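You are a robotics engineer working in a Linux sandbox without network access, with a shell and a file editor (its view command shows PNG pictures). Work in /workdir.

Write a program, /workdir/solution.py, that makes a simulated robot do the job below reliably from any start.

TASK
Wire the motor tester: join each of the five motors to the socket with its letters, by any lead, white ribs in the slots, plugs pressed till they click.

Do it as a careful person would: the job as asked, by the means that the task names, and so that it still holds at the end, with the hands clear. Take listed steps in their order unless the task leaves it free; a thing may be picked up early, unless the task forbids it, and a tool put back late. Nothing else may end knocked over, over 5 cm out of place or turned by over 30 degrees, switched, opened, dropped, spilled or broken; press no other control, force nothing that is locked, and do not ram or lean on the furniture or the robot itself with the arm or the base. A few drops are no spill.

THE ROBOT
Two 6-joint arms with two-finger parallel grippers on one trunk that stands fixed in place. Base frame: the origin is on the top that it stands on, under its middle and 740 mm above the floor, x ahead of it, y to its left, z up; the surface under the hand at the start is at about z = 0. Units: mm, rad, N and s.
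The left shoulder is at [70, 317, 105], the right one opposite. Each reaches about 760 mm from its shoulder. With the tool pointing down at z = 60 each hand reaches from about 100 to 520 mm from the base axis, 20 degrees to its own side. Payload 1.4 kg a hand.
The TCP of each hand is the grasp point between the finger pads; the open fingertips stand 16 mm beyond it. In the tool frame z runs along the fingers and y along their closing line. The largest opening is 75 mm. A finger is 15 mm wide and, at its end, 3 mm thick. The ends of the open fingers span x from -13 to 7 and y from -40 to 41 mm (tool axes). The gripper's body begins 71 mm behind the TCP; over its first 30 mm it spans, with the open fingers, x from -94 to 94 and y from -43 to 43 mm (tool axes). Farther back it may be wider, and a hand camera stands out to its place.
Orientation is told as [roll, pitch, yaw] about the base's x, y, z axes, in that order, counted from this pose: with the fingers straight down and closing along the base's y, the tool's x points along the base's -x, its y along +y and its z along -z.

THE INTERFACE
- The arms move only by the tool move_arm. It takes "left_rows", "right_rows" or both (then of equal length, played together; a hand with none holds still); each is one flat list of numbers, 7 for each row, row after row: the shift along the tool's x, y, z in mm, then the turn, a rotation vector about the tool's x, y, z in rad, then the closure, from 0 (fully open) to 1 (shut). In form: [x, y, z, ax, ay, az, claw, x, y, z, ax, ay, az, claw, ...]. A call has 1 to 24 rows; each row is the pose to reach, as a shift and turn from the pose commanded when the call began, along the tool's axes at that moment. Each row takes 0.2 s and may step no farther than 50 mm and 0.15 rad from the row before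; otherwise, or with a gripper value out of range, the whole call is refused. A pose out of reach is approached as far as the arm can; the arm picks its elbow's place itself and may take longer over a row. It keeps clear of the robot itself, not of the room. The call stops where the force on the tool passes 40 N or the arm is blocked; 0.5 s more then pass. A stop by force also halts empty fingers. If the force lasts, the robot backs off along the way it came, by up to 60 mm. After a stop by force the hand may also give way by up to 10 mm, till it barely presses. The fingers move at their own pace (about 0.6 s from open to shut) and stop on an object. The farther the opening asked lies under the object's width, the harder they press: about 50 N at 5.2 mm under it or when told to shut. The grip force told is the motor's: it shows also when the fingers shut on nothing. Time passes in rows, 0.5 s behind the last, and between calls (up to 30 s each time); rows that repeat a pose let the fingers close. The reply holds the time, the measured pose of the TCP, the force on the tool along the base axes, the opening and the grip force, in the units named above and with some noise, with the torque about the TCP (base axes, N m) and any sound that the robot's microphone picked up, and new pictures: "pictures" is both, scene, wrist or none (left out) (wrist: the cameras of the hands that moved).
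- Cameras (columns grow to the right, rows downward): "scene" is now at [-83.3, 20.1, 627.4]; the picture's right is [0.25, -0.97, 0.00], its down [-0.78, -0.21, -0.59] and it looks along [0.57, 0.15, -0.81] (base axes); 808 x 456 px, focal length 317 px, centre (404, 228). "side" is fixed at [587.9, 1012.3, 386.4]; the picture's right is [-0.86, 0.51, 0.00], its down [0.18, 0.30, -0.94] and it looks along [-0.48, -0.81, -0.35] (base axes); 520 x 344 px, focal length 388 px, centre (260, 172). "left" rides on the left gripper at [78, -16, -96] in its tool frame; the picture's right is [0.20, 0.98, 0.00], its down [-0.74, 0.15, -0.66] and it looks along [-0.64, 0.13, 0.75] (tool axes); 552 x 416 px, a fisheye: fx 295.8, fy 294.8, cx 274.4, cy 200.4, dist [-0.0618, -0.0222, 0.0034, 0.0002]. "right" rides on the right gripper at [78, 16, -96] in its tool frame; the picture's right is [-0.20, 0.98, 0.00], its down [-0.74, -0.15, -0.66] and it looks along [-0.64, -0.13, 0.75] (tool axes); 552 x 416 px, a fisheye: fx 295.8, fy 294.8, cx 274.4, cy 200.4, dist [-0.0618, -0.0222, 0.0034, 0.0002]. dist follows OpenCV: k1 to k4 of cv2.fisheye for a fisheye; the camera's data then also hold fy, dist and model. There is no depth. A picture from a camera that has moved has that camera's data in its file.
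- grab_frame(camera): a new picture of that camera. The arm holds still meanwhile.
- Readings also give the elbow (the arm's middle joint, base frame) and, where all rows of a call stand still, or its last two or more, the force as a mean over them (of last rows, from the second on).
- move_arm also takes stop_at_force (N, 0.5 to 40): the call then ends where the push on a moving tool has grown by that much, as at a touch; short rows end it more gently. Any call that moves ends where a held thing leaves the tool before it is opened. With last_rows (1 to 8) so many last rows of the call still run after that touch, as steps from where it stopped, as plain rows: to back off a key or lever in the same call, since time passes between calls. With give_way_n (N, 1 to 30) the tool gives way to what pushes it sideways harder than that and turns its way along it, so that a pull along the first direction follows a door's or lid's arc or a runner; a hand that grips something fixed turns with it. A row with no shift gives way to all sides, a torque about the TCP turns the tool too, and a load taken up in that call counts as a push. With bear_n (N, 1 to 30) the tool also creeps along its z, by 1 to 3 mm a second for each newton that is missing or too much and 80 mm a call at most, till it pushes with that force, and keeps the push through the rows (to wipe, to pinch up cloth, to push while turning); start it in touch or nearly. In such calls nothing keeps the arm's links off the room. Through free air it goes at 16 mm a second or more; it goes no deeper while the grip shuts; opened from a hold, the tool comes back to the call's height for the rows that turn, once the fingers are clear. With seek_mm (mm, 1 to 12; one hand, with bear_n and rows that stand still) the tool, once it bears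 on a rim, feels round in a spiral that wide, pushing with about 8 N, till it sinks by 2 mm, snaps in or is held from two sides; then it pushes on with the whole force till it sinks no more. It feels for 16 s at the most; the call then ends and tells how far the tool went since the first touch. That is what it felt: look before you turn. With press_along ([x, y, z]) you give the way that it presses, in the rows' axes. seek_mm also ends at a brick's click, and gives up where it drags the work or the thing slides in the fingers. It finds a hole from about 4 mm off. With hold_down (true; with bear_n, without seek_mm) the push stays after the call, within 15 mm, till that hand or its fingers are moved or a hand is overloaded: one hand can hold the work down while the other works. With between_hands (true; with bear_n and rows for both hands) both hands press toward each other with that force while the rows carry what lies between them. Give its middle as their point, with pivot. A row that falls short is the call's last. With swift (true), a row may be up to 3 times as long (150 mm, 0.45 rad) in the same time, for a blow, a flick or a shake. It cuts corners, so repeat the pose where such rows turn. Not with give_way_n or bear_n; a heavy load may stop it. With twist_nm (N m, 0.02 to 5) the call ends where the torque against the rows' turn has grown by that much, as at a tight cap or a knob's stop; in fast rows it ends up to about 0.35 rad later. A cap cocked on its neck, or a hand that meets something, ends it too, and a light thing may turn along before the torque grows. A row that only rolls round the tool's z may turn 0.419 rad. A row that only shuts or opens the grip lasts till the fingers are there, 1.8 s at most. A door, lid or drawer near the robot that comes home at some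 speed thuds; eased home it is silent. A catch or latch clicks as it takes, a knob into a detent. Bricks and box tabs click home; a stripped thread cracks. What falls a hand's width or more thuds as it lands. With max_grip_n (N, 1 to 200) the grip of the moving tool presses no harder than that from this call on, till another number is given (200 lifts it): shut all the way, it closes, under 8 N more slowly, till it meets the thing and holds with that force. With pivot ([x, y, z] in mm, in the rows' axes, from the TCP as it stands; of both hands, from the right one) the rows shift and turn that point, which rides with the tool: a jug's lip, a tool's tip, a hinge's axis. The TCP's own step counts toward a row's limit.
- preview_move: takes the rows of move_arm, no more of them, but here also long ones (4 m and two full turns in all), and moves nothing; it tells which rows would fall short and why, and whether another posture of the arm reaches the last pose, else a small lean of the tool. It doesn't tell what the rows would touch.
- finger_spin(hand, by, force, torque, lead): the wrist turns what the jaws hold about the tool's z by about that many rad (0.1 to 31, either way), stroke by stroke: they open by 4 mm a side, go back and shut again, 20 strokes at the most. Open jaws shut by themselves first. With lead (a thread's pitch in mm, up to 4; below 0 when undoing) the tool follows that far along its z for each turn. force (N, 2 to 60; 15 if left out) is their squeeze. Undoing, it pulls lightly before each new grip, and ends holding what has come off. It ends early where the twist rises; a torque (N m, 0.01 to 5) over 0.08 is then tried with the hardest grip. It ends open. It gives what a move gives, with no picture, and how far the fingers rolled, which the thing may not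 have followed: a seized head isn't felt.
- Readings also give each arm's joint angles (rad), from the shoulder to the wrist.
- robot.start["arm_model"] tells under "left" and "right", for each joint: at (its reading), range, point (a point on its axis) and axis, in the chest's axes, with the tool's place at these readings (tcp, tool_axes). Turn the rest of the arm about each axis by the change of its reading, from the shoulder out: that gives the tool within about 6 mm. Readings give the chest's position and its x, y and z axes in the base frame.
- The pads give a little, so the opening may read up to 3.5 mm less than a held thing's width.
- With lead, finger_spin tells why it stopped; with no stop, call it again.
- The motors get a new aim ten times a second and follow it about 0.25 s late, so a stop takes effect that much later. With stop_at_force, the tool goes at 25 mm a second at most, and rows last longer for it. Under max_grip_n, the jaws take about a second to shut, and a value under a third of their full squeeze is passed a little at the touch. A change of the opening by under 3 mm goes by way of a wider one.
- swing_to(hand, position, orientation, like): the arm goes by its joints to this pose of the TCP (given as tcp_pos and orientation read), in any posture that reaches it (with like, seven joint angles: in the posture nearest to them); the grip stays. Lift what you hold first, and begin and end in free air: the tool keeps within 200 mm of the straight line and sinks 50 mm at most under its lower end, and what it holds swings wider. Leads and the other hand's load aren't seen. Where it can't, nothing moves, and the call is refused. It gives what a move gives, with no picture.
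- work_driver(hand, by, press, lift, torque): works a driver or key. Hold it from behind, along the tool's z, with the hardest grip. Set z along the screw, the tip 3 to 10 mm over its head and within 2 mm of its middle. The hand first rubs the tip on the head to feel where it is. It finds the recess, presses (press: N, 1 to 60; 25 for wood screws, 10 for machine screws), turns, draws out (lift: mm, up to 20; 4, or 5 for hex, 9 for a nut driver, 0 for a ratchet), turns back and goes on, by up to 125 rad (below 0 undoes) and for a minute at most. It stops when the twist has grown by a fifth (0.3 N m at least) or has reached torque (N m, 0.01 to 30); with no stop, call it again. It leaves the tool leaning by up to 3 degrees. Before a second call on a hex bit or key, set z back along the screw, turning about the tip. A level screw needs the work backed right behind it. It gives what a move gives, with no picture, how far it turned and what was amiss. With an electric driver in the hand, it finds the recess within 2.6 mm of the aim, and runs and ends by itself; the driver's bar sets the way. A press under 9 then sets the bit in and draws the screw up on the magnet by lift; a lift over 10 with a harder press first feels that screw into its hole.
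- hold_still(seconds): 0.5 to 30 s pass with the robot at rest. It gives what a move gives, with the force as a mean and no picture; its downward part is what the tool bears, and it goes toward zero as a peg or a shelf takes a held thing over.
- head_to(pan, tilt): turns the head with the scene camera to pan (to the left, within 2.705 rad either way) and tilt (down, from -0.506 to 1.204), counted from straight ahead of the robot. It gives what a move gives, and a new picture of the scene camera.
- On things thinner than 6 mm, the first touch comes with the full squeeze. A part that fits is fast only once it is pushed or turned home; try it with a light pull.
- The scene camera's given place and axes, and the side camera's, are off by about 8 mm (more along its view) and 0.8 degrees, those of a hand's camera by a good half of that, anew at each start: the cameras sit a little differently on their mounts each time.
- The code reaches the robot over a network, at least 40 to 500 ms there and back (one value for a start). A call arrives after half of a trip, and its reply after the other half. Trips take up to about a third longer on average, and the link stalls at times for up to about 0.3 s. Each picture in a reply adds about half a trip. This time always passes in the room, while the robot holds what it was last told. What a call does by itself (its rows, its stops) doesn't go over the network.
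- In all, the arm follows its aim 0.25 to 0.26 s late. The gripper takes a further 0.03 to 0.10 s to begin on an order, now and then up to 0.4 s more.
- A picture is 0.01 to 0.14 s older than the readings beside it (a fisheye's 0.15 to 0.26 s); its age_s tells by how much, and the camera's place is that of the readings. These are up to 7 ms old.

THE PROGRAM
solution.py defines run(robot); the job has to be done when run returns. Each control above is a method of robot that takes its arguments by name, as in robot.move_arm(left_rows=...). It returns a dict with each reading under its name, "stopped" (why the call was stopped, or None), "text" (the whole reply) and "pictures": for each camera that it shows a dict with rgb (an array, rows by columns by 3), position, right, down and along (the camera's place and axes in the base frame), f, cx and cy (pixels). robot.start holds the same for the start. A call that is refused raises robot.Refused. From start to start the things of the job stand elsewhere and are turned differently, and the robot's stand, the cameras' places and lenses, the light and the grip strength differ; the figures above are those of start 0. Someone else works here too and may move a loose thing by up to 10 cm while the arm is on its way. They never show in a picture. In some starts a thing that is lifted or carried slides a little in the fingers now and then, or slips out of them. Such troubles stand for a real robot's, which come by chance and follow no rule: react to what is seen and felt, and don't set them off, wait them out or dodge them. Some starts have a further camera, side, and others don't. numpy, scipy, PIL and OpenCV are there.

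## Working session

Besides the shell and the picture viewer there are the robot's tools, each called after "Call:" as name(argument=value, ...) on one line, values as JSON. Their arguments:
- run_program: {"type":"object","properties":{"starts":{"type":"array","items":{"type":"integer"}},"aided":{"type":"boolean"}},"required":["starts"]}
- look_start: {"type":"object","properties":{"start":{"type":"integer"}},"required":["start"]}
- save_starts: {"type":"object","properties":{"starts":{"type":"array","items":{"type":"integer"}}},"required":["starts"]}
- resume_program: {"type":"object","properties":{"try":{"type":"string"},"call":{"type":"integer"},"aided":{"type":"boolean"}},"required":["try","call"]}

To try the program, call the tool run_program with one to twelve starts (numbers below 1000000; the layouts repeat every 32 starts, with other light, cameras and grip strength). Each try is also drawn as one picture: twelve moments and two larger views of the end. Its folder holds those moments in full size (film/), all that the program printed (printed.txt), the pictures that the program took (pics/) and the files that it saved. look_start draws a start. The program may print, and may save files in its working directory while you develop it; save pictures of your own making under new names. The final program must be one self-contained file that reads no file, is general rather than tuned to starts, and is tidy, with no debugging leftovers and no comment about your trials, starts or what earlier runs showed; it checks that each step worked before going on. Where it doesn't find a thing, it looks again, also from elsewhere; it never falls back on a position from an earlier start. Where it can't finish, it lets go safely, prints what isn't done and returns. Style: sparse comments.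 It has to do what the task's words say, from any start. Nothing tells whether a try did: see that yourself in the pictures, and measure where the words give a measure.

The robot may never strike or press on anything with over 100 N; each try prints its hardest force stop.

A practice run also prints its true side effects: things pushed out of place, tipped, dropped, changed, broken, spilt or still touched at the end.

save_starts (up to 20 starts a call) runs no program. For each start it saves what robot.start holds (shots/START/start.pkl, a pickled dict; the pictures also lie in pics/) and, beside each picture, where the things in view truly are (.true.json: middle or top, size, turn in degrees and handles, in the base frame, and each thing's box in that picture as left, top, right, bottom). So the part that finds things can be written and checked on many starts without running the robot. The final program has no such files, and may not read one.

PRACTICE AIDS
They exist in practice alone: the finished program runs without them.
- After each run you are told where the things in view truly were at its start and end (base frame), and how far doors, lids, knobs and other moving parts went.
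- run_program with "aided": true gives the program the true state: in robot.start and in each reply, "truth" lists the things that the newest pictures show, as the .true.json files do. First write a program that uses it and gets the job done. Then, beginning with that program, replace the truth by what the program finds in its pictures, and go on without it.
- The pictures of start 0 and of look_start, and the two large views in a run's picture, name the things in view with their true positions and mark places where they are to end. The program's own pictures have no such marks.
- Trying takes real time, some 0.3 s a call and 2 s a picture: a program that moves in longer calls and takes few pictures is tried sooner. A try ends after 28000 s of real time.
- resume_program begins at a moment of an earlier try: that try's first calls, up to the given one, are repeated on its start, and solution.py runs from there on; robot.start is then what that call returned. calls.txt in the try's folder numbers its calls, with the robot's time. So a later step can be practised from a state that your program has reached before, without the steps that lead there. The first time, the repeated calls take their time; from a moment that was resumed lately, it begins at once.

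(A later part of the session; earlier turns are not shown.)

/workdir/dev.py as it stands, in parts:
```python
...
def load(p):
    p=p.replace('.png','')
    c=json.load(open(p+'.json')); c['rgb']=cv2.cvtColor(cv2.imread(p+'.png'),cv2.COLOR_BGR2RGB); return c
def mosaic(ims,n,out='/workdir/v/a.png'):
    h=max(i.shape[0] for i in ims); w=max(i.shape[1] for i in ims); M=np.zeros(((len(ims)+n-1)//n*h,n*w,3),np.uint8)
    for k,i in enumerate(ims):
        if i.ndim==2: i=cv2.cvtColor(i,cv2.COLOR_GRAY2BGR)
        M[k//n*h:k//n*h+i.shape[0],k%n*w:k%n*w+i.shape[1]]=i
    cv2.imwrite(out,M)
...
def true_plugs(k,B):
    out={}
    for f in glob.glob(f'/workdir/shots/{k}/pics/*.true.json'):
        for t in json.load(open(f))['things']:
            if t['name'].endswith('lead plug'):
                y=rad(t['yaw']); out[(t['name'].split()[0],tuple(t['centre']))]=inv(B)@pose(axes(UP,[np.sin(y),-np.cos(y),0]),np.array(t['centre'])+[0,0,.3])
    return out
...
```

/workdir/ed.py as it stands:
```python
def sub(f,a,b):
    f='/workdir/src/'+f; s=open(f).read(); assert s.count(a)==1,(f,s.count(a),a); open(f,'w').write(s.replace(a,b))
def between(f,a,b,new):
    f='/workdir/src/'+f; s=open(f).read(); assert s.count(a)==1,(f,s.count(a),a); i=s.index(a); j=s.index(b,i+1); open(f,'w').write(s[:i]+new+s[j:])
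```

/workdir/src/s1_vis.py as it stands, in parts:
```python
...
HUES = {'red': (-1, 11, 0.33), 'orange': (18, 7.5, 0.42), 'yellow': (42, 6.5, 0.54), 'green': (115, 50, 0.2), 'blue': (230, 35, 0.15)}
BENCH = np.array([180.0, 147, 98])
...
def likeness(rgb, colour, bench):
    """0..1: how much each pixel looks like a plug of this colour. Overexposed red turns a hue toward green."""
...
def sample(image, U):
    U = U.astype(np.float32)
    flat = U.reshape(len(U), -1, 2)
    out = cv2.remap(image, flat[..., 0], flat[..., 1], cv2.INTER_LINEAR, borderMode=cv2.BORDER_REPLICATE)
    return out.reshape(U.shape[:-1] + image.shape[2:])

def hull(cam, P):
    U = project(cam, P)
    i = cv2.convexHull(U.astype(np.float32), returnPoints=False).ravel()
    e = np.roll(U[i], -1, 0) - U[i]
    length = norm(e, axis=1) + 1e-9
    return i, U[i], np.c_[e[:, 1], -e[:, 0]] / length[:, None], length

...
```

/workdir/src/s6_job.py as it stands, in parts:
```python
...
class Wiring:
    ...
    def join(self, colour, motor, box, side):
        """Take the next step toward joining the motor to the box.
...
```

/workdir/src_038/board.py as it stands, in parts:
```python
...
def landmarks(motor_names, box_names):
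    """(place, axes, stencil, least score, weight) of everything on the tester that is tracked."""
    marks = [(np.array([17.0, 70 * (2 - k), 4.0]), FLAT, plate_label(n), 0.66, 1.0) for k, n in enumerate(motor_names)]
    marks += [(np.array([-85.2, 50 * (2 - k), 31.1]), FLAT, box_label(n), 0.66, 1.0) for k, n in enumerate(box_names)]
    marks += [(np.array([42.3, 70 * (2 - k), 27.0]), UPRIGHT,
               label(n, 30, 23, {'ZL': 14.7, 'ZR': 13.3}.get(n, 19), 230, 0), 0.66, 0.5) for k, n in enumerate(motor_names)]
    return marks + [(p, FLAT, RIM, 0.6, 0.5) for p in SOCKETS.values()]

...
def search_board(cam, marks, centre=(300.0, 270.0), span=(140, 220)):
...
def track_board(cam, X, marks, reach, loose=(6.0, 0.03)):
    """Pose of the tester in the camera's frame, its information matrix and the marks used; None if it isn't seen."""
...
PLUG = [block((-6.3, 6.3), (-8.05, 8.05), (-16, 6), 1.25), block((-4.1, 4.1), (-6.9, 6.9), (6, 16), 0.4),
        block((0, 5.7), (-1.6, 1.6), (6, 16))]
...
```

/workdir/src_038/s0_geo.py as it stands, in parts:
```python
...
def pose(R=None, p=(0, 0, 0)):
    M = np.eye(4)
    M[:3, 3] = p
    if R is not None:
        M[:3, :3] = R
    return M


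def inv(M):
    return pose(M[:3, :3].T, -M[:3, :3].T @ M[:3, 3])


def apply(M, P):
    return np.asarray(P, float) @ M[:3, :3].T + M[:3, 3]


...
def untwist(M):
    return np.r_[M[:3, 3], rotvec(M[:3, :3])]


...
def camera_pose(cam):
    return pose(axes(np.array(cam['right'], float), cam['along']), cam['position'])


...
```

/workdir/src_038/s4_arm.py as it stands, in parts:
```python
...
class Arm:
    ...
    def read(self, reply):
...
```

```bash
cd /workdir && cat runs/039_start45/log.txt | grep -v '  go' | cut -c1-150; W=230 ./T 039 58 40 60 63 48
```

```text
fingers 1.0 [ 83.6 -12.2 -98.1] [209. 174. 122.]
  cal 0 8 [31.2  4.4  0.2  1.3 -1.8 -5. ]
  cal 1 8 [-1.1 -4.7 -2.   0.4 -0.4 -0.2]
  cal 4 8 [ 0.9 -0.7 -0.6 -0.2 -0.2 -0.1]
  cal 2 None None
  cal 3 None None
  cal 5 8 [ 0.3 -0.5 -0.5  0.1 -0.1  0. ]
  cal 6 None None
  cal 7 None None
  cal 8 None None
  cal 9 None None
  cal 10 None None
  cal 11 None None
  cal 12 4 [-0.7  2.6  1.2  0.4 -0.4  0.4]
  cal 13 None None
### 58
b[m0] t99 c32 P2 G0.9 s85r1 s85<-37 286 15 y-168 t85> !! something is in the way of the hand
b[m0] t124 c41 P2 G1.69 s-65r3 s-60<-38 286 16 y-163 t85> s-55r3 V2 v s-51r3 V2 v s-52r3 V2 v s-56r3 !! is held the wrong way lay [-110.4 211.5 19.3] [.5 -.7 -.5]
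b[m0] t253 c87 P1 G0.92 s95r0 s95<-56 227 8 y167 t90>k10 s95 short[61.2 169.2 55.9] !! the held thing left the tool
b[m0] t293 c102 P1<88 196 13 y44 t103> G2.43 s75r3 !! MOVED
b[m0] t313 c107 P0 short
b[m0] t329 c114 P1<85 194 13 y46 t103> G3.66 s70r3 !! lies badly
b[m0] t378 c130 P1<-48 272 12 y114 t65> G1.31 s-55r1 !! MOVED
b[m0] t393 c134 P1<-43 273 14 y114 t50> nothing at [263.1 143.8 7.8] G1.55 s45r3 !! MOVED
b[m4] t469 c158 P1 G0.07 s70r0 s70<-104 -280 8 y-108 t82> s70 wt26> s25 wt37> s26 !! is held the wrong way lay [-18.8 -318.2 34.5] [-.7 -.6 .4]
b[m4] t536 c181 P1<-16 -313 10 y-109 t90> G2.96 s85r3 !! MOVED
b[m4] t597 c201 P1<-51 -268 10 y-132 t90> !! is out of reach
b[m0] t646 c218 P1<-102 196 10 y153 t90> !! is out of reach
b[m0] t704 c237 P1<-92 201 10 y149 t89> G6.92 s-100r2 unusable !! lies badly
b[m0] t761 c256 P1 G3.0 s-60r2 s-55<-50 224 9 y140 t90> s-53r2 m0.62#94 !! is held the wrong way lay [-27 302.4 20.2] [.5 -.7 -.5]
o[m4] t870 c294 P2 G1.35 s80r3 s80<-30 -253 8 y-30 t90>k-10 s80r3 wt28> s30r3 wt43> s38r3 !! is held the wrong way lay [-81.8 -282.5 36.2] [-.7 -.6 .4]
o[m4] t944 c320 P3 G0.42 s65r3 s65<-63 -252 15 y-17 t45> s65r3 F18 + wt52> s36r3 F19 + wt49> s36r3 F19 !! is held the wrong way lay [47.6 -310.9 29.9] [-.6 -.7 .4]
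o[m4] t1073 c364 P3 G1.18 s100r2 s100<-35 -233 9 y89 t101> s100r2 wt29> s34r2 wt44> s33r2 !! is held the wrong way lay [-17.8 -318.9 36.7] [-.7 -.6 .4]
o[m4] t1159 c391 P3 G1.24 s90r2 s90<16 -251 8 y71 t90>k-10 !! the fingers closed to 1.9 mm
o[m4] t1197 c403 P0 POP s3 thr[-70 -285] s2 m2 l1.0 NO[-3 -0 -1] s0 s2 m1S l.9 NO[-2 -2 -1] thr[-120 -225] s0 m2 l3.5 OK
o[m4] t1279 c434 P3 G0.52 s80r2 s80<-95 -200 14 y40 t95> s80r2 wt30> s23r2 wt31> s24r2 !! is held the wrong way lay [-118 -218.8 35.5] [-.8 -.5 .4]
o[m4] t1366 c462 P3<-104 -196 10 y37 t89> G1.0 s80r1 !! MOVED
o[m4] t1442 c487 P3 G2.94 s95r1 s100<9 -288 14 y-13 t113> s100r1 !! is held the wrong way lay [-70.8 -275.1 18.1] [-.8 -.6 -.2]
o[m4] t1495 c502 P1<-80 -274 8 y95 t90> END seated 2 t 1503.3
### 40
r[] t249 c84 P2 nothing at [13.1 -237.5 6.7] G0.79 s95r0 s95<-159 210 6 y2 t90> s95 wt172> s-24 m0.47#38 V2 v s-16 m0.48#39 V2 v s-6 m0.49#40 thr[-85 -258] s-7 m0.47#41 s-8 m0.46#42 s-6 m0.51#43 m1 s-7 m0.48#44 m1 l1.2 NO[-0 -1 -1
r[m0] t692 c236 P2<86 146 68 y-77 t38> nothing at [145.4 154.9 7.6] !! is out of reach
r[m4] t770 c261 P7<85 -137 69 y-78 t51> nothing at [14.8 -236.5 6.5] nothing at [12.3 -242.8 12.1] nothing at [12.8 -234.9 7.6] nothing at [58.1 -235.6 7.9] nothing at [53.9 -245.5 16.5] G1.21 s70r0#121 !! is not where it was
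r[m4] t845 c278 P3 G1.33 s75r0 s75<84 -138 66 y-96 t71>k-10 s75 + wt1> s2 m0.32#128 s2 m0.33#129 s2 m0.39#130 s2 m0.37#131 m1 l-4.8 NO[-1 0 5] s2 m0.38#132 s2 m0.4#133 s2 m0.35#134 mS#135 m1S l.9 NO[2 -1 -1] s2 m0.32#136 s2 m0.37#
r[] t1083 c365 P3 G2.29 s0r0#170 s-30<-12 -124 22 y-73 t40> s-24 m0.69#172 V2 v s-8 thr[-85 -258] s-12 m3 l.7 NO[1 -1 -1] s-13 s-14 m1S l1.3 NO[2 1 -1] thr[-85 -255] s-13 m2 l2.4 OK rise-5/0.50
r[m4] t1206 c408 P3 G0.6 s-50r0#190#191#192#193 s-45<-45 -223 24 y-26 t144> stalled 19.6 !! the fingers closed to 19.6 mm
r[m4] t1256 c423 P3 G0.86 s-50r0#197#198#199#200 s-50<-45 -223 23 y-28 t140>k10 stalled 18.2 !! the fingers closed to 18.2 mm
r[m0] t1356 c456 P1 G1.9 s80r0 s85<-16 185 11 y-104 t77>k10 stalled 18.7 !! the fingers closed to 18.7 mm
r[m0] t1390 c469 P1 G2.31 s100r0 s100<-10 188 10 y-108 t77>k10 !! the fingers stand 3.1 mm1 apart
r[m0] t1460 c497 P2<-41 188 10 y-93 t83> !! is out of reach
r[m4] t1522 c518 P0 END seated 3 t 1526.1
### 60
b[m0] t81 c32 P1<-11 245 10 y-116 t90> G3.71 s75r1 !! lies badly
o[] t229 c93 P2 G0.14 s75r0 s75<-2 -259 6 y150 t90> s75 THUD short[16.3 -233.4 192.7] !! the held thing left the tool
g[m0] t512 c204 P3 G1.67 s-60r0 s-65<-111 273 11 y-98 t67> !! the fingers closed to 2.0 mm
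g[m0 b0] t631 c247 P0 POP s-3 m1 l.5 NO[-2 1 -0] s-1 s0 m4S l1.1 NO[-2 -2 -1] s-2 m1 l.9 NO[-2 -1 -1] s-1 s-1 m2S l1.2 NO[-3 -2 -1] s-2 m3 l1.2 NO[-1 -3 -1] s-1 s-1 m3S l1.3 NO[2 0 -1] s-1 s1 m2S l2.8 NO[-2 -1 -6] s0 m1 l2.9 NO[-2
g[b0] t821 c337 P1 G1.49 s70r0 s75<-8 188 15 y-90 t108>k20 !! something is in the way of the hand
g[m0] t879 c362 P1 G0.53 s70r0 s70<15 217 15 y-37 t109>k-10 stalled 22.6 !! the fingers closed to 22.6 mm
g[m0] t901 c373 P1 G1.28 s85r0 s100<16 226 14 y-45 t108>k-10 stalled 21.1 !! the fingers closed to 21.1 mm
g[m0] t961 c400 P1<19 246 8 y-49 t90> G0.76 s75r0 !! MOVED
g[m0] t978 c405 P1 G1.4 s90r0 s95<26 245 15 y-56 t109>k-10 stalled 21.4 !! the fingers closed to 21.4 mm
g[m4] t1039 c433 P3<-89 -186 13 y36 t95> nothing at [-25 -245 8] G2.09 s85r1 !! MOVED
g[m4] t1084 c445 P3<-89 -186 13 y36 t95> G3.11 s80r1 !! MOVED
g[m4] t1154 c470 P3<-22 -279 10 y71 t90> G3.1 s75r1 !! MOVED
g[m4] t1186 c479 P3<-22 -277 10 y66 t90> !! is out of reach
g[m0] t1248 c502 P1 G0.8 s85r0 s100<-32 237 14 y-51 t108> stalled 19.9 !! the fingers closed to 19.9 mm
g[m0] t1270 c513 P1 G1.95 s95r0 s100<-27 242 15 y-54 t108> stalled 20.3 !! the fingers closed to 19.9 mm
g[m0] t1330 c540 P1 G1.57 s70r0 s70<-37 232 14 y-57 t107> stalled 20.3 !! the fingers closed to 20.3 mm
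r[] t1352 c551 P0 !! another lead is in the way
r[] t1355 c553 P0 !! another lead is in the way
r[] t1359 c555 P0 !! another lead is in the way
r[] t1362 c557 P0 !! another lead is in the way
r[] t1367 c559 P0 !! another lead is in the way
r[] t1371 c561 P0 !! another lead is in the way
r[] t1375 c563 P0 !! another lead is in the way
r[] t1377 c564 P0 !! another lead is in the way
r[] t1379 c565 P0 !! another lead is in the way
r[] t1380 c566 P0 !! another lead is in the way
r[] t1382 c567 P0 !! another lead is in the way
r[] t1383 c568 P0 !! another lead is in the way
r[] t1385 c569 P0 !! another lead is in the way
r[] t1386 c570 P0 !! another lead is in the way
== None [] t 1528.1 call 629 END seated 7 t 1531.6
### 63
y[] t193 c74 P2 G0.49 s100r0 s100<-124 -235 6 y152 t90> s100 short[60.9 -168.1 52.9] !! the held thing left the tool
y[m4] t284 c110 P2<-39 -218 8 y161 t90> G3.8 s-70r3 !! lies badly
g[] t429 c166 P2 G0.0 s65r0 s65<137 232 6 y17 t90> s65 short[104.5 221.5 197.1] !! the held thing left the tool
o[m0] t719 c275 P3 G0.72 s85r1 s85<23 310 8 y-175 t90> s85r1 wt20> t-12 s26r1 s25r1 m0.67#120 m1 l5.4 NO[-1 -2 -12] s23r1 m2 l3.5 NO[-4 2 -11] s18r1 m1 l3.9 NO[-2 -0 -8] s17r1 m2 l3.8 NO[-2 -1 -9] !! does not click lay [-119.9 240
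r[] t937 c359 P2 G0.75 s95r0 short[-190.2 193.9 21.3] short[-190.1 194.4 21.2] short[-189.9 194.5 19.9] s95<-198 180 6 y-30 t90> s95 short[63.3 -193.4 196.1] !! the held thing left the tool
r[] t969 c374 P3<28 192 6 y77 t90> nothing at [-157 157.7 7.7] G9.59 s90r2 unusable !! MOVED
r[] t999 c382 P3<28 192 6 y77 t90> !! is out of reach
r[] t1013 c385 P3<28 192 6 y77 t90> !! is out of reach
r[] t1027 c388 P3<28 192 6 y77 t90> !! is out of reach
r[] t1042 c391 P3<28 192 6 y77 t90> !! is out of reach
r[] t1057 c394 P3<28 192 6 y77 t90> !! is out of reach
r[] t1071 c397 P3<28 192 6 y77 t90> !! is out of reach
r[] t1086 c400 P6<107 126 19 y81 t108> G10.48 s95r2 unusable !! MOVED
r[] t1139 c413 P3<28 192 6 y77 t90> !! is out of reach
r[] t1153 c416 P3<28 192 6 y77 t90> !! is out of reach
r[] t1168 c419 P3<28 192 6 y77 t90> !! is out of reach
r[] t1182 c422 P3<28 192 6 y77 t90> !! is out of reach
r[] t1198 c425 P3<28 192 6 y77 t90> !! is out of reach
== None [] t 1212.3 call 428 rise1/0.55 rise-2/0.56 review 0 [] {'b1': .1, 'm3': -.4, 'b4': .1, 'm2': .8, 'b0': -.6, 'm1': -.2, 'm0': -1.3, 'b2': 1.0}
== None [] t 1225.9 call 433 END seated 8 t 1229.9
### 48
b[m0] t92 c34 P1<-15 233 10 y-112 t90> G11.62 s-100r3 unusable !! lies badly
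r[m0] t501 c195 P2 G0.68 s85r1 s85<40 325 8 y117 t88> s85r1 short[61.3 170.8 54.3] !! the held thing left the tool
r[m0] t554 c213 P3 G0.61 s75r1 s70<46 226 10 y132 t77> s70r1 wt23> s4r1 m4 l-1.6 NO[-2 4 2] s4r1 s7r1 m4S l.8 NO[6 -1 -1] s7r1 m4 l.8 NO[-1 4 -1] s3r1 s4r1 m4S l4.8 NO[-2 -0 -9] s8r1 m3 l3.6 OK
r[m0 b0] t704 c282 P0 POP s-1 m4 l.6 NO[-3 -0 -1] s0 s0 m1S l2.8 OK
g[] t757 c305 P4 G7.82 s-75r0 unusable s-75<149 250 9 y-80 t99> !! something is in the way of the hand
g[] t792 c316 P4 G1.85 s-55r0 s-55<142 228 7 y-110 t86> !! something is in the way of the hand
g[] t823 c327 P4 G2.11 s-60r0 s-60<142 229 7 y-111 t86>k-10 !! something is in the way of the hand
g[] t854 c338 P4 G9.01 s-75r0 unusable s-75<152 252 8 y-81 t98>k10 !! something is in the way of the hand
g[] t890 c349 P4 G3.62 s-55r0 s-55<152 253 8 y-80 t98> !! something is in the way of the hand short[137.3 253.8 25.3]
g[m0] t1028 c393 P1 G1.14 s90r0 s90<-64 312 7 y-175 t85>k20 s90 wt25> s17 m1 l3.8 short[-69.2 .3 66.9] !! out of reach lay [-138.9 218.8 39.9] [-.7 .6 .4] POP
g[m0] t1213 c480 P3<-76 187 17 y-134 t23> G1.14 s-35r1 !! MOVED
== None [] t 1513.3 call 599 END seated 10 t 1516.8
```

```bash
cd /workdir && cat src/s2_board.py; ls runs/039_start45/pics | head -20 | tr '\n' ' '
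```

```text
# ---------------------------------------------------------------- the tester
GLYPHS = {
    'X': (0.92, [[(0, 0), (.23, 0), (.92, 1), (.69, 1)], [(0, 1), (.23, 1), (.92, 0), (.69, 0)]]),
    'Y': (0.92, [[(0, 1), (.23, 1), (.46, .58), (.69, 1), (.92, 1), (.56, .42), (.56, 0), (.36, 0), (.36, .42)]]),
    'E': (0.80, [[(0, 0), (.8, 0), (.8, .165), (.2, .165), (.2, .425), (.74, .425), (.74, .585), (.2, .585),
                  (.2, .835), (.78, .835), (.78, 1), (0, 1)]]),
    'Z': (0.82, [[(0, 0), (.82, 0), (.82, .165), (.24, .165), (.78, .85), (.78, 1), (.04, 1), (.04, .835),
                  (.54, .835), (0, .15)]]),
    'L': (0.76, [[(0, 0), (.76, 0), (.76, .165), (.2, .165), (.2, 1), (0, 1)]]),
    'R': (0.92, [[(0, 0), (.2, 0), (.2, .38), (.45, .38), (.68, 0), (.92, 0), (.65, .42), (.8, .52), (.86, .7),
                  (.8, .88), (.68, .97), (.5, 1), (0, 1), (0, .84), (.52, .84), (.62, .79), (.65, .69), (.62, .59),
                  (.52, .54), (.2, .54), (.2, .84), (0, .84)]])}
NAMES = ('X', 'Y', 'ZL', 'ZR', 'E')
SOCKETS = {('motor', k): np.array([55.0, 70.0 * (2 - k), 62.9]) for k in range(5)}
SOCKETS.update({('box', k): np.array([-55.0, 50.0 * (2 - k), 41.8]) for k in range(5)})
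FLAT = np.array([[0, -1.0, 0], [-1.0, 0, 0]])
UPRIGHT = np.array([[0, -1.0, 0], [0, 0, -1.0]])
LABELS = {'motor': (18.2, 70, 6.2, FLAT, (30, 22), 17.5, 180, 1.5), 'box': (-84.85, 50, 30.2, FLAT, (30.4, 20.2), 16.1, 60, 2.5),
          'face': (42.7, 70, 30.1, UPRIGHT, (30, 23), 19.0, 230, 0)}
PX = 2
SOLIDS = np.array([[(-115, -180, -9), (122, 180, 6)], [(-101, -132.5, 0), (-34, 132.5, 30)]]
                  + [[(42, y - 22, 0), (85, y + 22, 52)] for y in range(-140, 141, 70)]
                  + [[(85, y - 6, 24), (106, y + 6, 36)] for y in range(-140, 141, 70)]
                  + [[p - (6.8, 9.3, 11), p + (6.8, 9.3, 0)] for p in SOCKETS.values()], float)


def support(P, margin=0.0):
    """Height of the bench, plate, box or motor under each point."""
    over = ((P[:, None, :2] > SOLIDS[:7, 0, :2] + margin) & (P[:, None, :2] < SOLIDS[:7, 1, :2] - margin)).all(-1)
    return (over * SOLIDS[:7, 1, 2]).max(1)


def stencil(width, height, shapes):
    """Grey picture, PX pixels to the mm, of (polygon in mm, grey) shapes."""
    W, H = round(width * PX), round(height * PX)
    im = np.zeros((H * 8, W * 8), np.uint8)
    for polygon, grey in shapes:
        cv2.fillPoly(im, [np.int32(np.round(np.array(polygon) * [8 * PX, -8 * PX] + [W * 4 - 0.5, H * 4 - 0.5]))], grey)
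    return cv2.GaussianBlur(cv2.resize(im, (W, H), interpolation=cv2.INTER_AREA).astype(np.float32), (0, 0), 0.8)

def oblong(w, h, y=0.0): return [(-w / 2, y - h / 2), (w / 2, y - h / 2), (w / 2, y + h / 2), (-w / 2, y + h / 2)]

def label(text, w, h, size, ground, margin):
    shapes = [(oblong(99, 99), ground), (oblong(w, h), 230)]
    x = -(sum(GLYPHS[c][0] + 0.13 for c in text) - 0.13) / 2
    for c in text:
        shapes += [((np.array(p) + [x, -0.5]) * size, 40) for p in GLYPHS[c][1]]
        x += GLYPHS[c][0] + 0.13
    return stencil(w + 2 * margin, h + 2 * margin, shapes)

def label_mark(row, k, name):
    """(place, axes, stencil, least score, weight) of a label; without a name, a blend of all that it may bear."""
    x, pitch, z, plane, (w, h), size, ground, margin = LABELS[row]
    pictures = [label(n, w, h, {'ZL': 14.7, 'ZR': 13.3}.get(n, size), ground, margin) for n in ([name] if name else NAMES)]
    return np.array([x, pitch * (2 - k), z]), plane, np.mean(pictures, 0), 0.66 if name else 0.55, 1.0 if plane is FLAT else 0.5


def landmarks(names):
    """Everything on the tester that is tracked; `names` holds the letters that are known, by socket."""
    marks = [label_mark(row, k, names.get((row, k))) for row in ('motor', 'box') for k in range(5)]
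    marks += [label_mark('face', k, names['motor', k]) for k in range(5) if names]
    rim = stencil(21, 16, [(oblong(99, 99), 70), (oblong(18.6, 13.6), 220), (oblong(14, 9.4), 130), (oblong(4, 3, -5.4), 140)])
    return marks + [(p, FLAT, rim, 0.6, 0.5) for p in SOCKETS.values()]


def unwarp(cam, image, X, centre, axes, W, H, px=PX):
    a, b = (np.arange(W) - (W - 1) / 2) / px, (np.arange(H) - (H - 1) / 2) / px
    U = project(cam, apply(X, centre + a[None, :, None] * axes[0] + b[:, None, None] * axes[1])).astype(np.float32)
    return cv2.remap(image, U[..., 0], U[..., 1], cv2.INTER_LINEAR)

def search_board(cam, marks, centre=(300.0, 270.0), span=(140, 220)):
    grey = cv2.cvtColor(cam['rgb'], cv2.COLOR_RGB2GRAY).astype(np.float32)
    best = 0.0, pose(p=[*centre, 0])
    stencils = [cv2.GaussianBlur(cv2.resize(m[2], None, fx=0.25, fy=0.25, interpolation=cv2.INTER_AREA), (0, 0), 0.6) for m in marks[:10]]
    for yaw in np.radians(np.arange(-20, 21, 2.0)):
        B = pose(rot([0, 0, yaw]), [*centre, 0])
        votes = 0
        for m, t in zip(marks, stencils):
            seen = unwarp(cam, grey, inv(camera_pose(cam)) @ B, m[0], FLAT, span[1] + t.shape[1], span[0] + t.shape[0], 0.5)
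            score = np.nan_to_num(cv2.matchTemplate(seen + 0.01, t, cv2.TM_CCOEFF_NORMED))
            votes = votes + np.maximum(cv2.dilate(score, np.ones((3, 3))) - 0.45, 0)
        _, top, _, (x, y) = cv2.minMaxLoc(cv2.GaussianBlur(votes, (0, 0), 0.8))
        if top > best[0]:
            best = top, B @ pose(p=np.array([x - span[1] / 2, y - span[0] / 2]) * 2 @ FLAT)
    return best

def match_mark(cam, grey, X, mark, reach):
    """Score and pixel of the best match within `reach` mm of where the pose X puts the mark."""
    centre, axes, t = mark[:3]
    P = apply(X, centre)
    u, slant = project(cam, P), -(X[:3, :3] @ np.cross(axes[1], axes[0])) @ P / norm(P)
    margin = 8 - 2 * reach if reach > 4 else 8
    if slant < 0.15 or P[2] < 20 or min(*u, *(grey.shape[::-1] - u)) < margin:
        return 0.0, None
    k = int(reach * PX)
    seen = unwarp(cam, grey, X, centre, axes, t.shape[1] + 2 * k, t.shape[0] + 2 * k)
    size = norm(project(cam, apply(X, centre + axes)) - u, axis=1)
    blur = np.clip(0.7 * PX / size - 0.5, 0.01, 5)
    r = cv2.matchTemplate(seen + 0.01, cv2.GaussianBlur(t, (0, 0), blur[0], sigmaY=blur[1]), cv2.TM_CCOEFF_NORMED)
    _, score, _, (x, y) = cv2.minMaxLoc(np.nan_to_num(r))
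    if not (0 < x < 2 * k and 0 < y < 2 * k):
        return 0.0, None
    dx = (r[y, x - 1] - r[y, x + 1]) / (2 * (r[y, x - 1] + r[y, x + 1] - 2 * score) - 1e-9)
    dy = (r[y - 1, x] - r[y + 1, x]) / (2 * (r[y - 1, x] + r[y + 1, x] - 2 * score) - 1e-9)
    return score, project(cam, apply(X, centre + np.array([x + dx - k, y + dy - k]) / PX @ axes))

def track_board(cam, X, marks, reach, doubt):
    """The tester's pose in the camera's frame, starting from X, which may be off by `doubt` (mm, rad).

    Gives the pose, its information matrix and the number of marks that agree; None if it isn't seen.
    """
    grey = cv2.cvtColor(cam['rgb'], cv2.COLOR_RGB2GRAY).astype(np.float32)
    x, spread = np.zeros(6), np.repeat(doubt, 3)
    for r in ([reach] if reach > 5 else []) + [4, 2]:
        Y = twist(x) @ X
        found = [(m, match_mark(cam, grey, Y, m, r)) for m in (marks[:10] if r > 9 else marks)]
        found = [(m[0], u, m[4] * min(1, (s - m[3]) / 0.15 + 0.3)) for m, (s, u) in found if s > m[3]]
        if len(found) < 2:
            return None
        P, U, W = (np.array(v) for v in zip(*found))
        if r > 5:
            D = U - project(cam, apply(Y, P))
            near = norm(D[:, None] - D, axis=-1) < 4 + 0.35 * r
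            P, U, W = (v[near[np.argmax(near @ W)]] for v in (P, U, W))

        def residual(x):
            return np.r_[((project(cam, apply(twist(x) @ X, P)) - U) * W[:, None]).ravel() / 0.2, x / spread]
        for scale in (30, 6, 2):
            x, res, J = gauss_newton(residual, x, 2 * len(P), scale, 2)
    agree = (norm(res[:-6].reshape(-1, 2), axis=1) * 0.2 / W < 1.0).sum()
    return (twist(x) @ X, J[:-6].T @ J[:-6], agree) if agree >= (4 if reach > 9 else 2) else None



def read_names(views):
    """The letters at each socket, from (picture, the tester's pose in it) pairs; None unless they are plain to see."""
    names = {}
    greys = [(cam, cv2.cvtColor(cam['rgb'], cv2.COLOR_RGB2GRAY).astype(np.float32), X) for cam, X in views]
    for row in ('motor', 'box'):
        marks = [label_mark(row, k, name) for k in range(5) for name in NAMES]
        scores = np.array([[match_mark(*view, m, 3)[0] for m in marks] for view in greys]).reshape(-1, 5, 5)
        order = linear_sum_assignment((scores ** 3).sum(0), maximize=True)[1]
        if not len(scores) or np.sort(scores.max(0)[range(5), order])[1] < 0.78:
            return None
        names.update({(row, k): NAMES[j] for k, j in enumerate(order)})
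    return names

000_left.json 000_left.png 000_right.json 000_right.png 000_scene.json 000_scene.png 000_side.json 000_side.png 002_left.json 002_left.png 003_left.json 003_left.png 005_left.json 005_left.png 006_left.json 006_left.png 008_left.json 008_left.png 009_left.json 009_left.png 
```

```bash
cd /workdir && cat > pm.py <<'E'
from dev import *
# pm.py RUN start n... -> the program's wrist pictures by index
P=sorted(glob.glob(f'runs/{sys.argv[1]}_start{sys.argv[2]}/pics/*_left.png')); ims=[]
for n in sys.argv[3:]:
    im=cv2.imread(P[int(n)]); cv2.putText(im,P[int(n)].split('/')[-1],(4,16),0,.55,(0,0,255),2); ims.append(im[:340])
mosaic(ims,3 if len(ims)>4 else 2)
E
python3 pm.py 039 45 1 2 3 5
```

```text
(no output)
```

View /workdir/v/a.png

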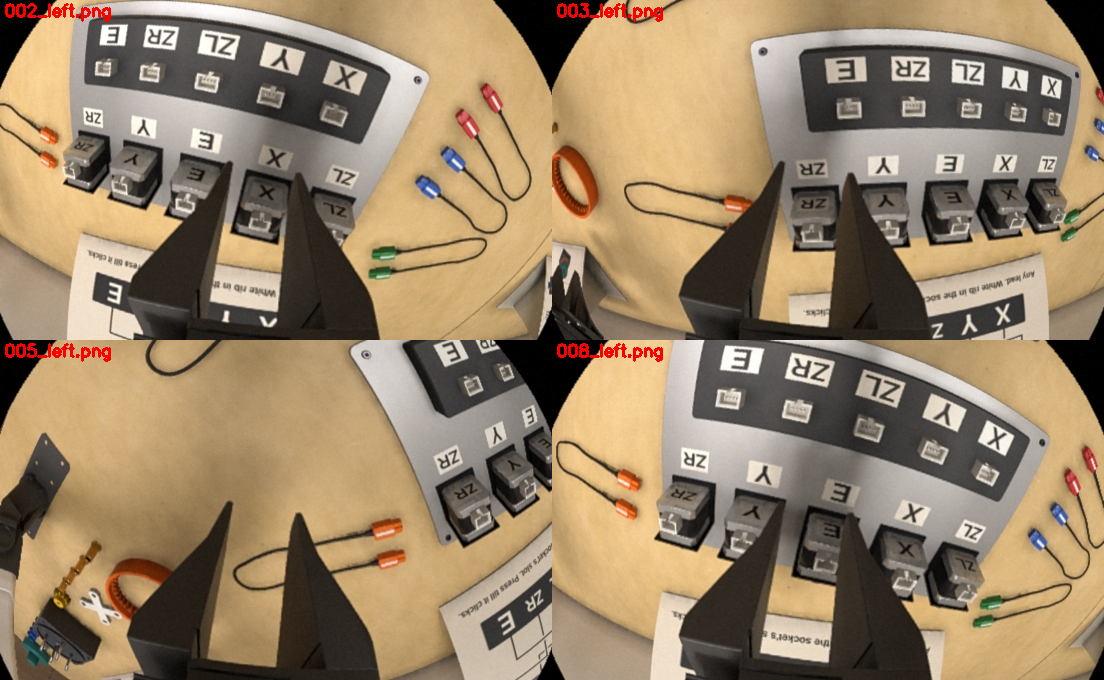

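```bash
cd /workdir && cat > t87.py <<'E'
from dev import *
marks=landmarks({})
for run,s in [('039',k) for k in (45,35,39,40,46,48,50,52,58,60,63,32)]:
    d=f'runs/{run}_start{s}/pics/'; sc,B=search_board(load(d+'000_scene.png'),marks)
    if sc<1.4: 
        f=sorted(glob.glob(d+'*_scene.png'))[1]; sc,B=search_board(load(f),marks)
    cam=load(sorted(glob.glob(d+'*_left.png'))[1]); X=inv(camera_pose(cam))@B; out=[]; t=time.process_time()
    for dx,dy in itertools.product((0,-25,25),(0,-35,35)):
        f=track_board(cam,X@pose(p=[dx,dy,0]),marks,30,(15,.07)); out.append((f[2],untwist(inv(X)@f[0])[:2].round().tolist()) if f else (0,0))
    print(s,round(sc,2),[int(o[0]) for o in out],max(out,key=lambda o:o[0])[1],round(time.process_time()-t,1))
E
python3 t87.py
```

```text
45 2.3 [18, 8, 18, 0, 0, 0, 18, 8, 18] [7.0, 29.0] 0.3
35 1.71 [17, 8, 17, 17, 8, 0, 0, 0, 0] [-15.0, -1.0] 0.3
39 1.45 [18, 8, 18, 0, 0, 0, 18, 8, 18] [15.0, 16.0] 0.3
40 1.82 [17, 17, 0, 17, 17, 0, 0, 0, 0] [-12.0, -6.0] 0.3
46 2.07 [17, 8, 9, 0, 0, 0, 17, 8, 8] [6.0, -4.0] 0.3
48 1.87 [17, 17, 0, 17, 0, 0, 17, 17, 0] [4.0, -6.0] 0.3
50 2.2 [17, 8, 8, 17, 8, 8, 10, 0, 8] [-9.0, 2.0] 0.3
52 2.28 [18, 4, 8, 18, 0, 0, 18, 4, 8] [-1.0, 2.0] 0.3
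58 1.67 [17, 8, 8, 17, 0, 0, 17, 8, 8] [-1.0, -3.0] 0.3
60 1.59 [17, 8, 17, 17, 0, 17, 0, 0, 0] [-18.0, 5.0] 0.3
63 2.17 [17, 17, 8, 17, 17, 6, 0, 0, 0] [-16.0, -7.0] 0.3
32 1.97 [17, 8, 17, 17, 0, 8, 0, 0, 0] [-11.0, 3.0] 0.3
```

```bash
cd /workdir && grep -m1 "foot" runs/039_start63/log.txt | cut -c1-700;  grep -m1 "foot" runs/039_start40/log.txt | cut -c1-700; W=700 ./L 039 40 | sed -n 2,6p
```

```text
{'red': [[75.0, -260.0, 7.0], [117.0, -246.0, 7.0]], 'orange': [[90.0, 289.0, 7.0], [98.0, 264.0, 7.0], [110.0, -243.0, 8.0], [71.0, -259.0, 7.0], [-216.0, -366.0, 8.0], [-162.0, -255.0, 8.0], [-174.0, -289.0, 7.0]], 'yellow': [[-123.0, -242.0, 6.0]], 'green': [[136.0, 232.0, 7.0], [93.0, 218.0, 8.0]], 'blue': [[-57.0, 228.0, 8.0], [-17.0, 243.0, 7.0]]} foot [-244.5   27.9    0. ]
{'red': [[16.0, -237.0, 8.0], [60.0, -236.0, 7.0], [-160.0, 213.0, 7.0], [-116.0, 215.0, 7.0]], 'orange': [[154.0, -60.0, 8.0], [156.0, -101.0, 7.0], [152.0, -18.0, 8.0]], 'yellow': [[-223.0, -141.0, 7.0], [-179.0, -133.0, 6.0]], 'green': [[75.0, 244.0, 7.0], [118.0, 247.0, 7.0]], 'blue': [[-19.0, 272.0, 7.0], [23.0, 259.0, 8.0]]} foot [-231.9   27.9    0. ]
b[] t31 c9 P2 G0.23 s80r0 s80<23 256 6 y-18 t90> H15,17s80 wt9> H-2,21s2 thr[-85 258] H-2,21s1 m m l3.4 OK
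b[m0] t108 c35 P3 G0.61 s80r1 s80<13 315 8 y124 t87> H15,14s80r1 wt19> H-9,21s4r1 m m m m l4.4 OK
b[m0 b1] t206 c68 P0 POP H-1,20s0 m m m l3.8 OK
r[] t249 c84 P2 nothing at [13.1 -237.5 6.7] G0.79 s95r0 s95<-159 210 6 y2 t90> H20,13s95 wt172> H-8,19s-24 m0.47#38 V2 v H-7,15s-16 m0.48#39 V2 v H-6,10s-6 m0.49#40 thr[-85 -258] H-5,10s-7 m0.47#41 H-5,10s-8 m0.46#42 H-1,4s-6 m0.51#43 m H-1,4s-7 m0.48#44 m l1.2 NO[-0 -1 -1] H-1,4s-6 m0.49#45 H-1,4s-5 m0.47#46 H0,3s-7 m0.48#47 mS#48 mS l-.1 NO[-1 -0 0] thr[-85 -255] H0,3s-7 m0.48#49 H0,3s-7 m0.48#50 H2,-1s-6 m0.48#51 m l-3.4 NO[0 0 3] H3,-1s-6 m0.47#52 H2,-1s-4 m0.48#53 H-3,2s5 m0.49#54 mS#55 mS#56 mS#57 mS l.1 NO[-1 2 -0] thr[-70 -285] H-2,2s5 m0.49#58 H-2,2s7 m0.49#59 H-2,3s7 m0.49#60 m H-2,2s7 m0.5#61 m l-.4 NO[3 0 0] H-2,2s6 m0.49#62 H-2,3s6 m0.42#63 H-6,6s13 m0.5#64 mS l4.7 NO[-2 1 -7] 
r[] t611 c209 P4 G1.53 s65r0 s70<-135 -208 7 y-85 t93> H12,19s70 wt17> H-5,20s9 thr[-30 280] H-5,20s10 m m l3.1 OK
```

```bash
cd /workdir && cat > t88.py <<'E'
from dev import *
import os
# plug colours in the survey pictures, by truth
rows=[]
for p in sorted(glob.glob('runs/03[789]_start*')):
    P=sorted(glob.glob(p+'/pics/*_left.png'))[1:6]
    log=open(p+'/log.txt').read(); m=[l for l in log.split('\n') if l.startswith('fingers')]
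    if not m: continue
    bench=np.array([float(x) for x in m[0].split('[')[-1].strip('] ').split()]); res={}
    for f in P:
        tj=f[:-4]+'.true.json'
        if not os.path.exists(tj): continue
        im=cv2.cvtColor(cv2.imread(f),cv2.COLOR_BGR2RGB).astype(np.float32)
        H=cv2.cvtColor(np.float32(cv2.GaussianBlur(im,(0,0),.6)*BENCH/bench/255),cv2.COLOR_RGB2HSV)
        for t in json.load(open(tj))['things']:
            if t['name'].endswith('lead plug') or t['name']=='ring gear':
                l,tp,r,b=t['box']; w=H[max(tp,0):b,max(l,0):r].reshape(-1,3); c=t['name'].split()[0]
                k=w[:,1]>.6 if c in('red','orange','yellow','ring') else (w[:,0]>70)&(w[:,1]>.15)
                if k.sum()>40: res.setdefault(c,[]).append([np.median((w[k,0]+60)%360-60),np.median(w[k,1])*100])
    print(p[5:].replace('_start',':'),bench.astype(int),' '.join(f"{c[:2]} {np.median(np.array(res[c])[:,0]):.0f}/{np.median(np.array(res[c])[:,1]):.0f}" if c in res else c[:2]+' -' for c in ('red','orange','ring','yellow','green','blue')))
E
ls runs/039_start40/pics | head -12 | tr '\n' ' '; python3 t88.py | head -50
```

```text
000_left.json 000_left.png 000_right.json 000_right.png 000_scene.json 000_scene.png 000_side.json 000_side.png 002_left.json 002_left.png 003_left.json 003_left.png 037:0 [195 160 109] re - or - ri - ye - gr - bl -
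037:1 [189 154 101] re - or - ri - ye - gr - bl -
037:11 [182 146 101] re - or - ri - ye - gr - bl -
037:12 [192 151  98] re - or - ri - ye - gr - bl -
037:13 [163 133  87] re - or - ri - ye - gr - bl -
037:15 [202 169 117] re - or - ri - ye - gr - bl -
037:22 [166 132  84] re - or - ri - ye - gr - bl -
037:30 [181 148  96] re - or - ri - ye - gr - bl -
037:4 [198 154 102] re - or - ri - ye - gr - bl -
037:7 [254 215 146] re - or - ri - ye - gr - bl -
037:8 [180 140  87] re - or - ri - ye - gr - bl -
037:9 [179 147  98] re - or - ri - ye - gr - bl -
038:0 [195 160 109] re - or - ri - ye - gr - bl -
038:1 [189 154 101] re - or - ri - ye - gr - bl -
038:10 [186 152 104] re - or - ri - ye - gr - bl -
038:13 [163 133  87] re - or - ri - ye - gr - bl -
038:14 [172 140  91] re - or - ri - ye - gr - bl -
038:15 [202 169 117] re - or - ri - ye - gr - bl -
038:2 [176 141  91] re - or - ri - ye - gr - bl -
038:30 [181 147  96] re - or - ri - ye - gr - bl -
038:4 [198 154 102] re - or - ri - ye - gr - bl -
038:6 [199 165 113] re - or - ri - ye - gr - bl -
038:7 [254 215 146] re - or - ri - ye - gr - bl -
038:9 [179 147  98] re - or - ri - ye - gr - bl -
039:32 [201 162 110] re - or - ri - ye - gr - bl -
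039:35 [196 166 114] re - or - ri - ye - gr - bl -
039:39 [175 138  93] re - or - ri - ye - gr - bl -
039:40 [212 172 121] re - or - ri - ye - gr - bl -
039:45 [209 174 122] re - or - ri - ye - gr - bl -
039:46 [171 137  90] re - or - ri - ye - gr - bl -
039:48 [185 157 113] re - or - ri - ye - gr - bl -
039:50 [167 131  85] re - or - ri - ye - gr - bl -
039:52 [165 132  85] re - or - ri - ye - gr - bl -
039:58 [179 140  93] re - or - ri - ye - gr - bl -
039:60 [174 168 118] re - or - ri - ye - gr - bl -
039:63 [208 163 105] re - or - ri - ye - gr - bl -
```

```bash
cd /workdir && cat > t88.py <<'E'
from dev import *
import os
marks=landmarks({}); Bs=pickle.load(open('boards.pkl','rb')); data={}
for p in sorted(glob.glob('runs/03[79]_start*')+glob.glob('runs/036_start*')):
    s=int(p.split('start')[1])
    if s in data: continue
    P=sorted(glob.glob(p+'/pics/*_left.png'))[1:6]
    log=open(p+'/log.txt').read(); m=[l for l in log.split('\n') if l.startswith('fingers')]
    bench=np.array([float(x) for x in m[0].split('[')[-1].strip('] ').split()]); res={}
    B=Bs[s%32]; B=B[-1] if isinstance(B,tuple) else B; B=pose(None,np.r_[np.round((B[:2,3]-[297,270])/50)*50+[297,270],0]); T=true_plugs(s%32,B); views=[]
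    for f in P:
        cam=load(f); X=inv(camera_pose(cam))@B
        fx=max([track_board(cam,X@pose(p=[dx,dy,0]),marks,30,(15,.07)) or (0,0,0) for dx,dy in ((0,0),(0,35),(0,-35),(25,0),(-25,0))],key=lambda f:f[2])
        if fx[2]<10: continue
        views.append((f,fx[0])); H=cv2.cvtColor(np.float32(cv2.GaussianBlur(cam['rgb'],(0,0),.6)*BENCH/bench/255),cv2.COLOR_RGB2HSV)
        for (c,_),Q in T.items():
            if apply(fx[0],Q[:3,3])[2]<30: continue
            m=np.zeros(H.shape[:2],np.uint8); cv2.fillConvexPoly(m,np.int32(hull(cam,apply(fx[0]@Q,PLUG[0]))[1]),1); w=H[m>0]
            k=(w[:,1]>.58)&(w[:,2]>.2) if c in('red','orange','yellow') else (w[:,0]>70)&(w[:,1]>.15)&(w[:,2]>.15)
            if k.sum()>40: res.setdefault(c,[]).append([np.median((w[k,0]+60)%360-60),np.median(w[k,1])*100])
    data[s]=dict(bench=bench,views=views,T=T,pics=P)
    print(s,bench.astype(int),' '.join(f"{c[:2]} {np.median(np.array(res[c])[:,0]):.0f}/{np.median(np.array(res[c])[:,1]):.0f}" if c in res else c[:2]+' -' for c in ('red','orange','yellow','green','blue')))
pickle.dump(data,open('surveys.pkl','wb'))
E
python3 t88.py; python3 pm.py 039 40 2; cp v/a.png v/b.png; python3 pm.py 039 60 2; cp v/a.png v/c.png; python3 pm.py 039 63 2; python3 -c "
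import cv2,numpy as np
cv2.imwrite('v/a.png',np.hstack([cv2.imread('v/%s.png'%k)[:,:552] for k in 'bca']))"
```

```text
10 [186 152 105] re 3/66 or 20/70 ye - gr 109/46 bl 224/52
14 [172 140  91] re 5/72 or 21/79 ye 43/69 gr 108/48 bl 226/48
2 [176 141  91] re 4/69 or 21/75 ye 42/73 gr 104/46 bl 226/45Traceback (most recent call last):
  File "/workdir/t88.py", line 8, in <module>
    log=open(p+'/log.txt').read(); m=[l for l in log.split('\n') if l.startswith('fingers')]
        ~~~~^^^^^^^^^^^^^^
FileNotFoundError: [Errno 2] No such file or directory: 'runs/036_start30/log.txt'
```

View /workdir/v/a.png

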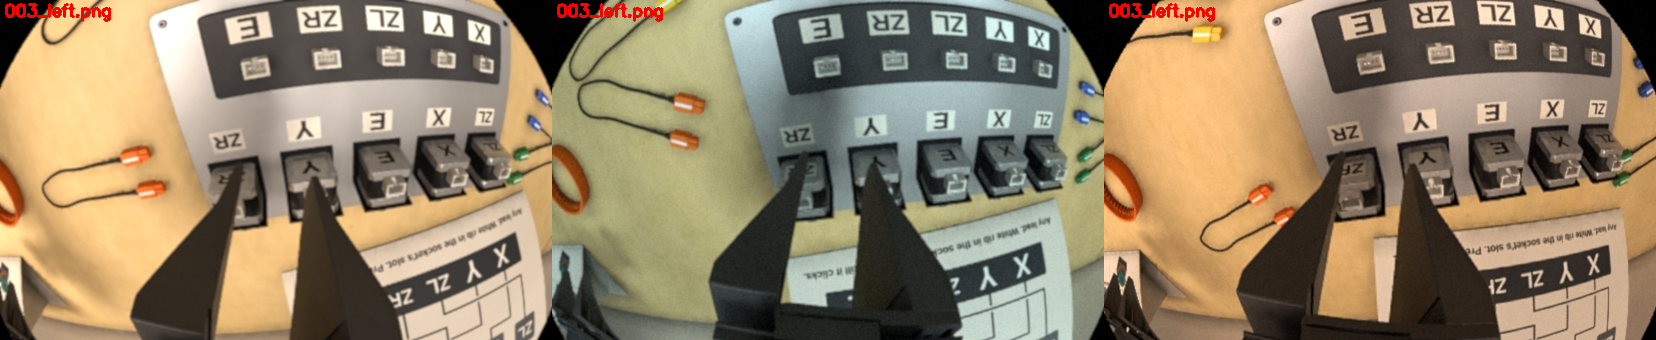

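```bash
cd /workdir && python3 - <<'E'
from ed import *
between('s1_vis.py','def likeness(','def sample(image, U):','''def likeness(rgb, colour, bench):
    """0..1: how much each pixel looks like a plug of this colour."""
    seen = cv2.GaussianBlur(rgb, (0, 0), 1.0 if colour == 'yellow' else 0.6)
    rgb = np.float32(seen * BENCH / bench)
    hue, saturation, _ = cv2.split(cv2.cvtColor(rgb / 255, cv2.COLOR_RGB2HSV))
    middle, tolerance, least = HUES[colour]
    off = ((hue - middle + 180) % 360 - 180) / tolerance
    if colour == 'yellow':  # in the shade the bench comes close to it; overexposed it turns greenish
        least = least + 0.025 * np.maximum(0, 40 - hue)
        off[(seen[..., 0] > 240) & (off > 0)] *= 0.35
    return (np.clip(3 - 2.5 * np.abs(off), 0, 1) * np.clip((saturation - least) / 0.08 + 0.5, 0, 1)
            * np.clip(np.ptp(rgb, axis=-1) / 6.3 - 1, 0, 1))


''')
E
sed -i "s/if s in data: continue/if s in data or not os.path.exists(p+'\/log.txt'): continue/" t88.py; python3 t88.py
```

```text
10 [186 152 105] re 3/66 or 20/70 ye - gr 109/46 bl 224/52
14 [172 140  91] re 5/72 or 21/79 ye 43/69 gr 108/48 bl 226/48
2 [176 141  91] re 4/69 or 21/75 ye 42/73 gr 104/46 bl 226/45
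6 [199 165 113] re 4/67 or 21/81 ye 44/72 gr 108/49 bl 223/48
0 [195 160 109] re 5/68 or 21/82 ye - gr 103/48 bl 223/47
1 [189 154 101] re 5/70 or 21/81 ye - gr 106/47 bl 226/43
11 [182 146 101] re 4/71 or 21/81 ye - gr 109/45 bl 224/53
12 [192 151  98] re 3/68 or 21/82 ye 42/76 gr 107/47 bl 225/50
13 [163 133  87] re 6/68 or 21/83 ye - gr 104/51 bl 225/43
15 [202 169 117] re 5/69 or 22/73 ye 44/71 gr 112/46 bl 223/42
22 [166 132  84] re 4/66 or 21/81 ye 43/70 gr 101/50 bl 225/47
30 [181 148  96] re 4/68 or 21/81 ye 42/69 gr 110/47 bl 224/52
4 [198 154 102] re 4/67 or 21/76 ye 43/69 gr 102/47 bl 227/40
7 [254 215 146] re 5/69 or 22/81 ye 52/66 gr 102/49 bl 225/39
8 [180 140  87] re 6/65 or 20/79 ye - gr 104/47 bl 230/38
9 [179 147  98] re 6/71 or 21/80 ye - gr 104/47 bl 224/51
32 [201 162 110] re 5/68 or 21/80 ye - gr 105/47 bl 224/47
35 [196 166 114] re 3/67 or 22/78 ye 45/67 gr 109/49 bl 224/44
39 [175 138  93] re 3/71 or 21/82 ye 42/68 gr 106/49 bl 225/45
40 [212 172 121] re 5/66 or 22/76 ye - gr 102/48 bl 224/38
45 [209 174 122] re 5/68 or 21/81 ye - gr 105/50 bl 224/42
46 [171 137  90] re 5/72 or 21/78 ye 43/71 gr 104/48 bl 226/45
48 [185 157 113] re 2/66 or 21/77 ye - gr 108/49 bl 224/49
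50 [167 131  85] re 4/67 or 21/73 ye - gr 103/47 bl 225/51
52 [165 132  85] re 4/71 or 20/81 ye - gr 111/46 bl 224/53
58 [179 140  93] re 6/66 or 20/73 ye - gr 104/45 bl 227/40
60 [174 168 118] re 4/63 or 21/78 ye 43/71 gr 111/47 bl 225/45
63 [208 163 105] re 6/73 or 21/78 ye 43/70 gr 103/47 bl 225/49
```

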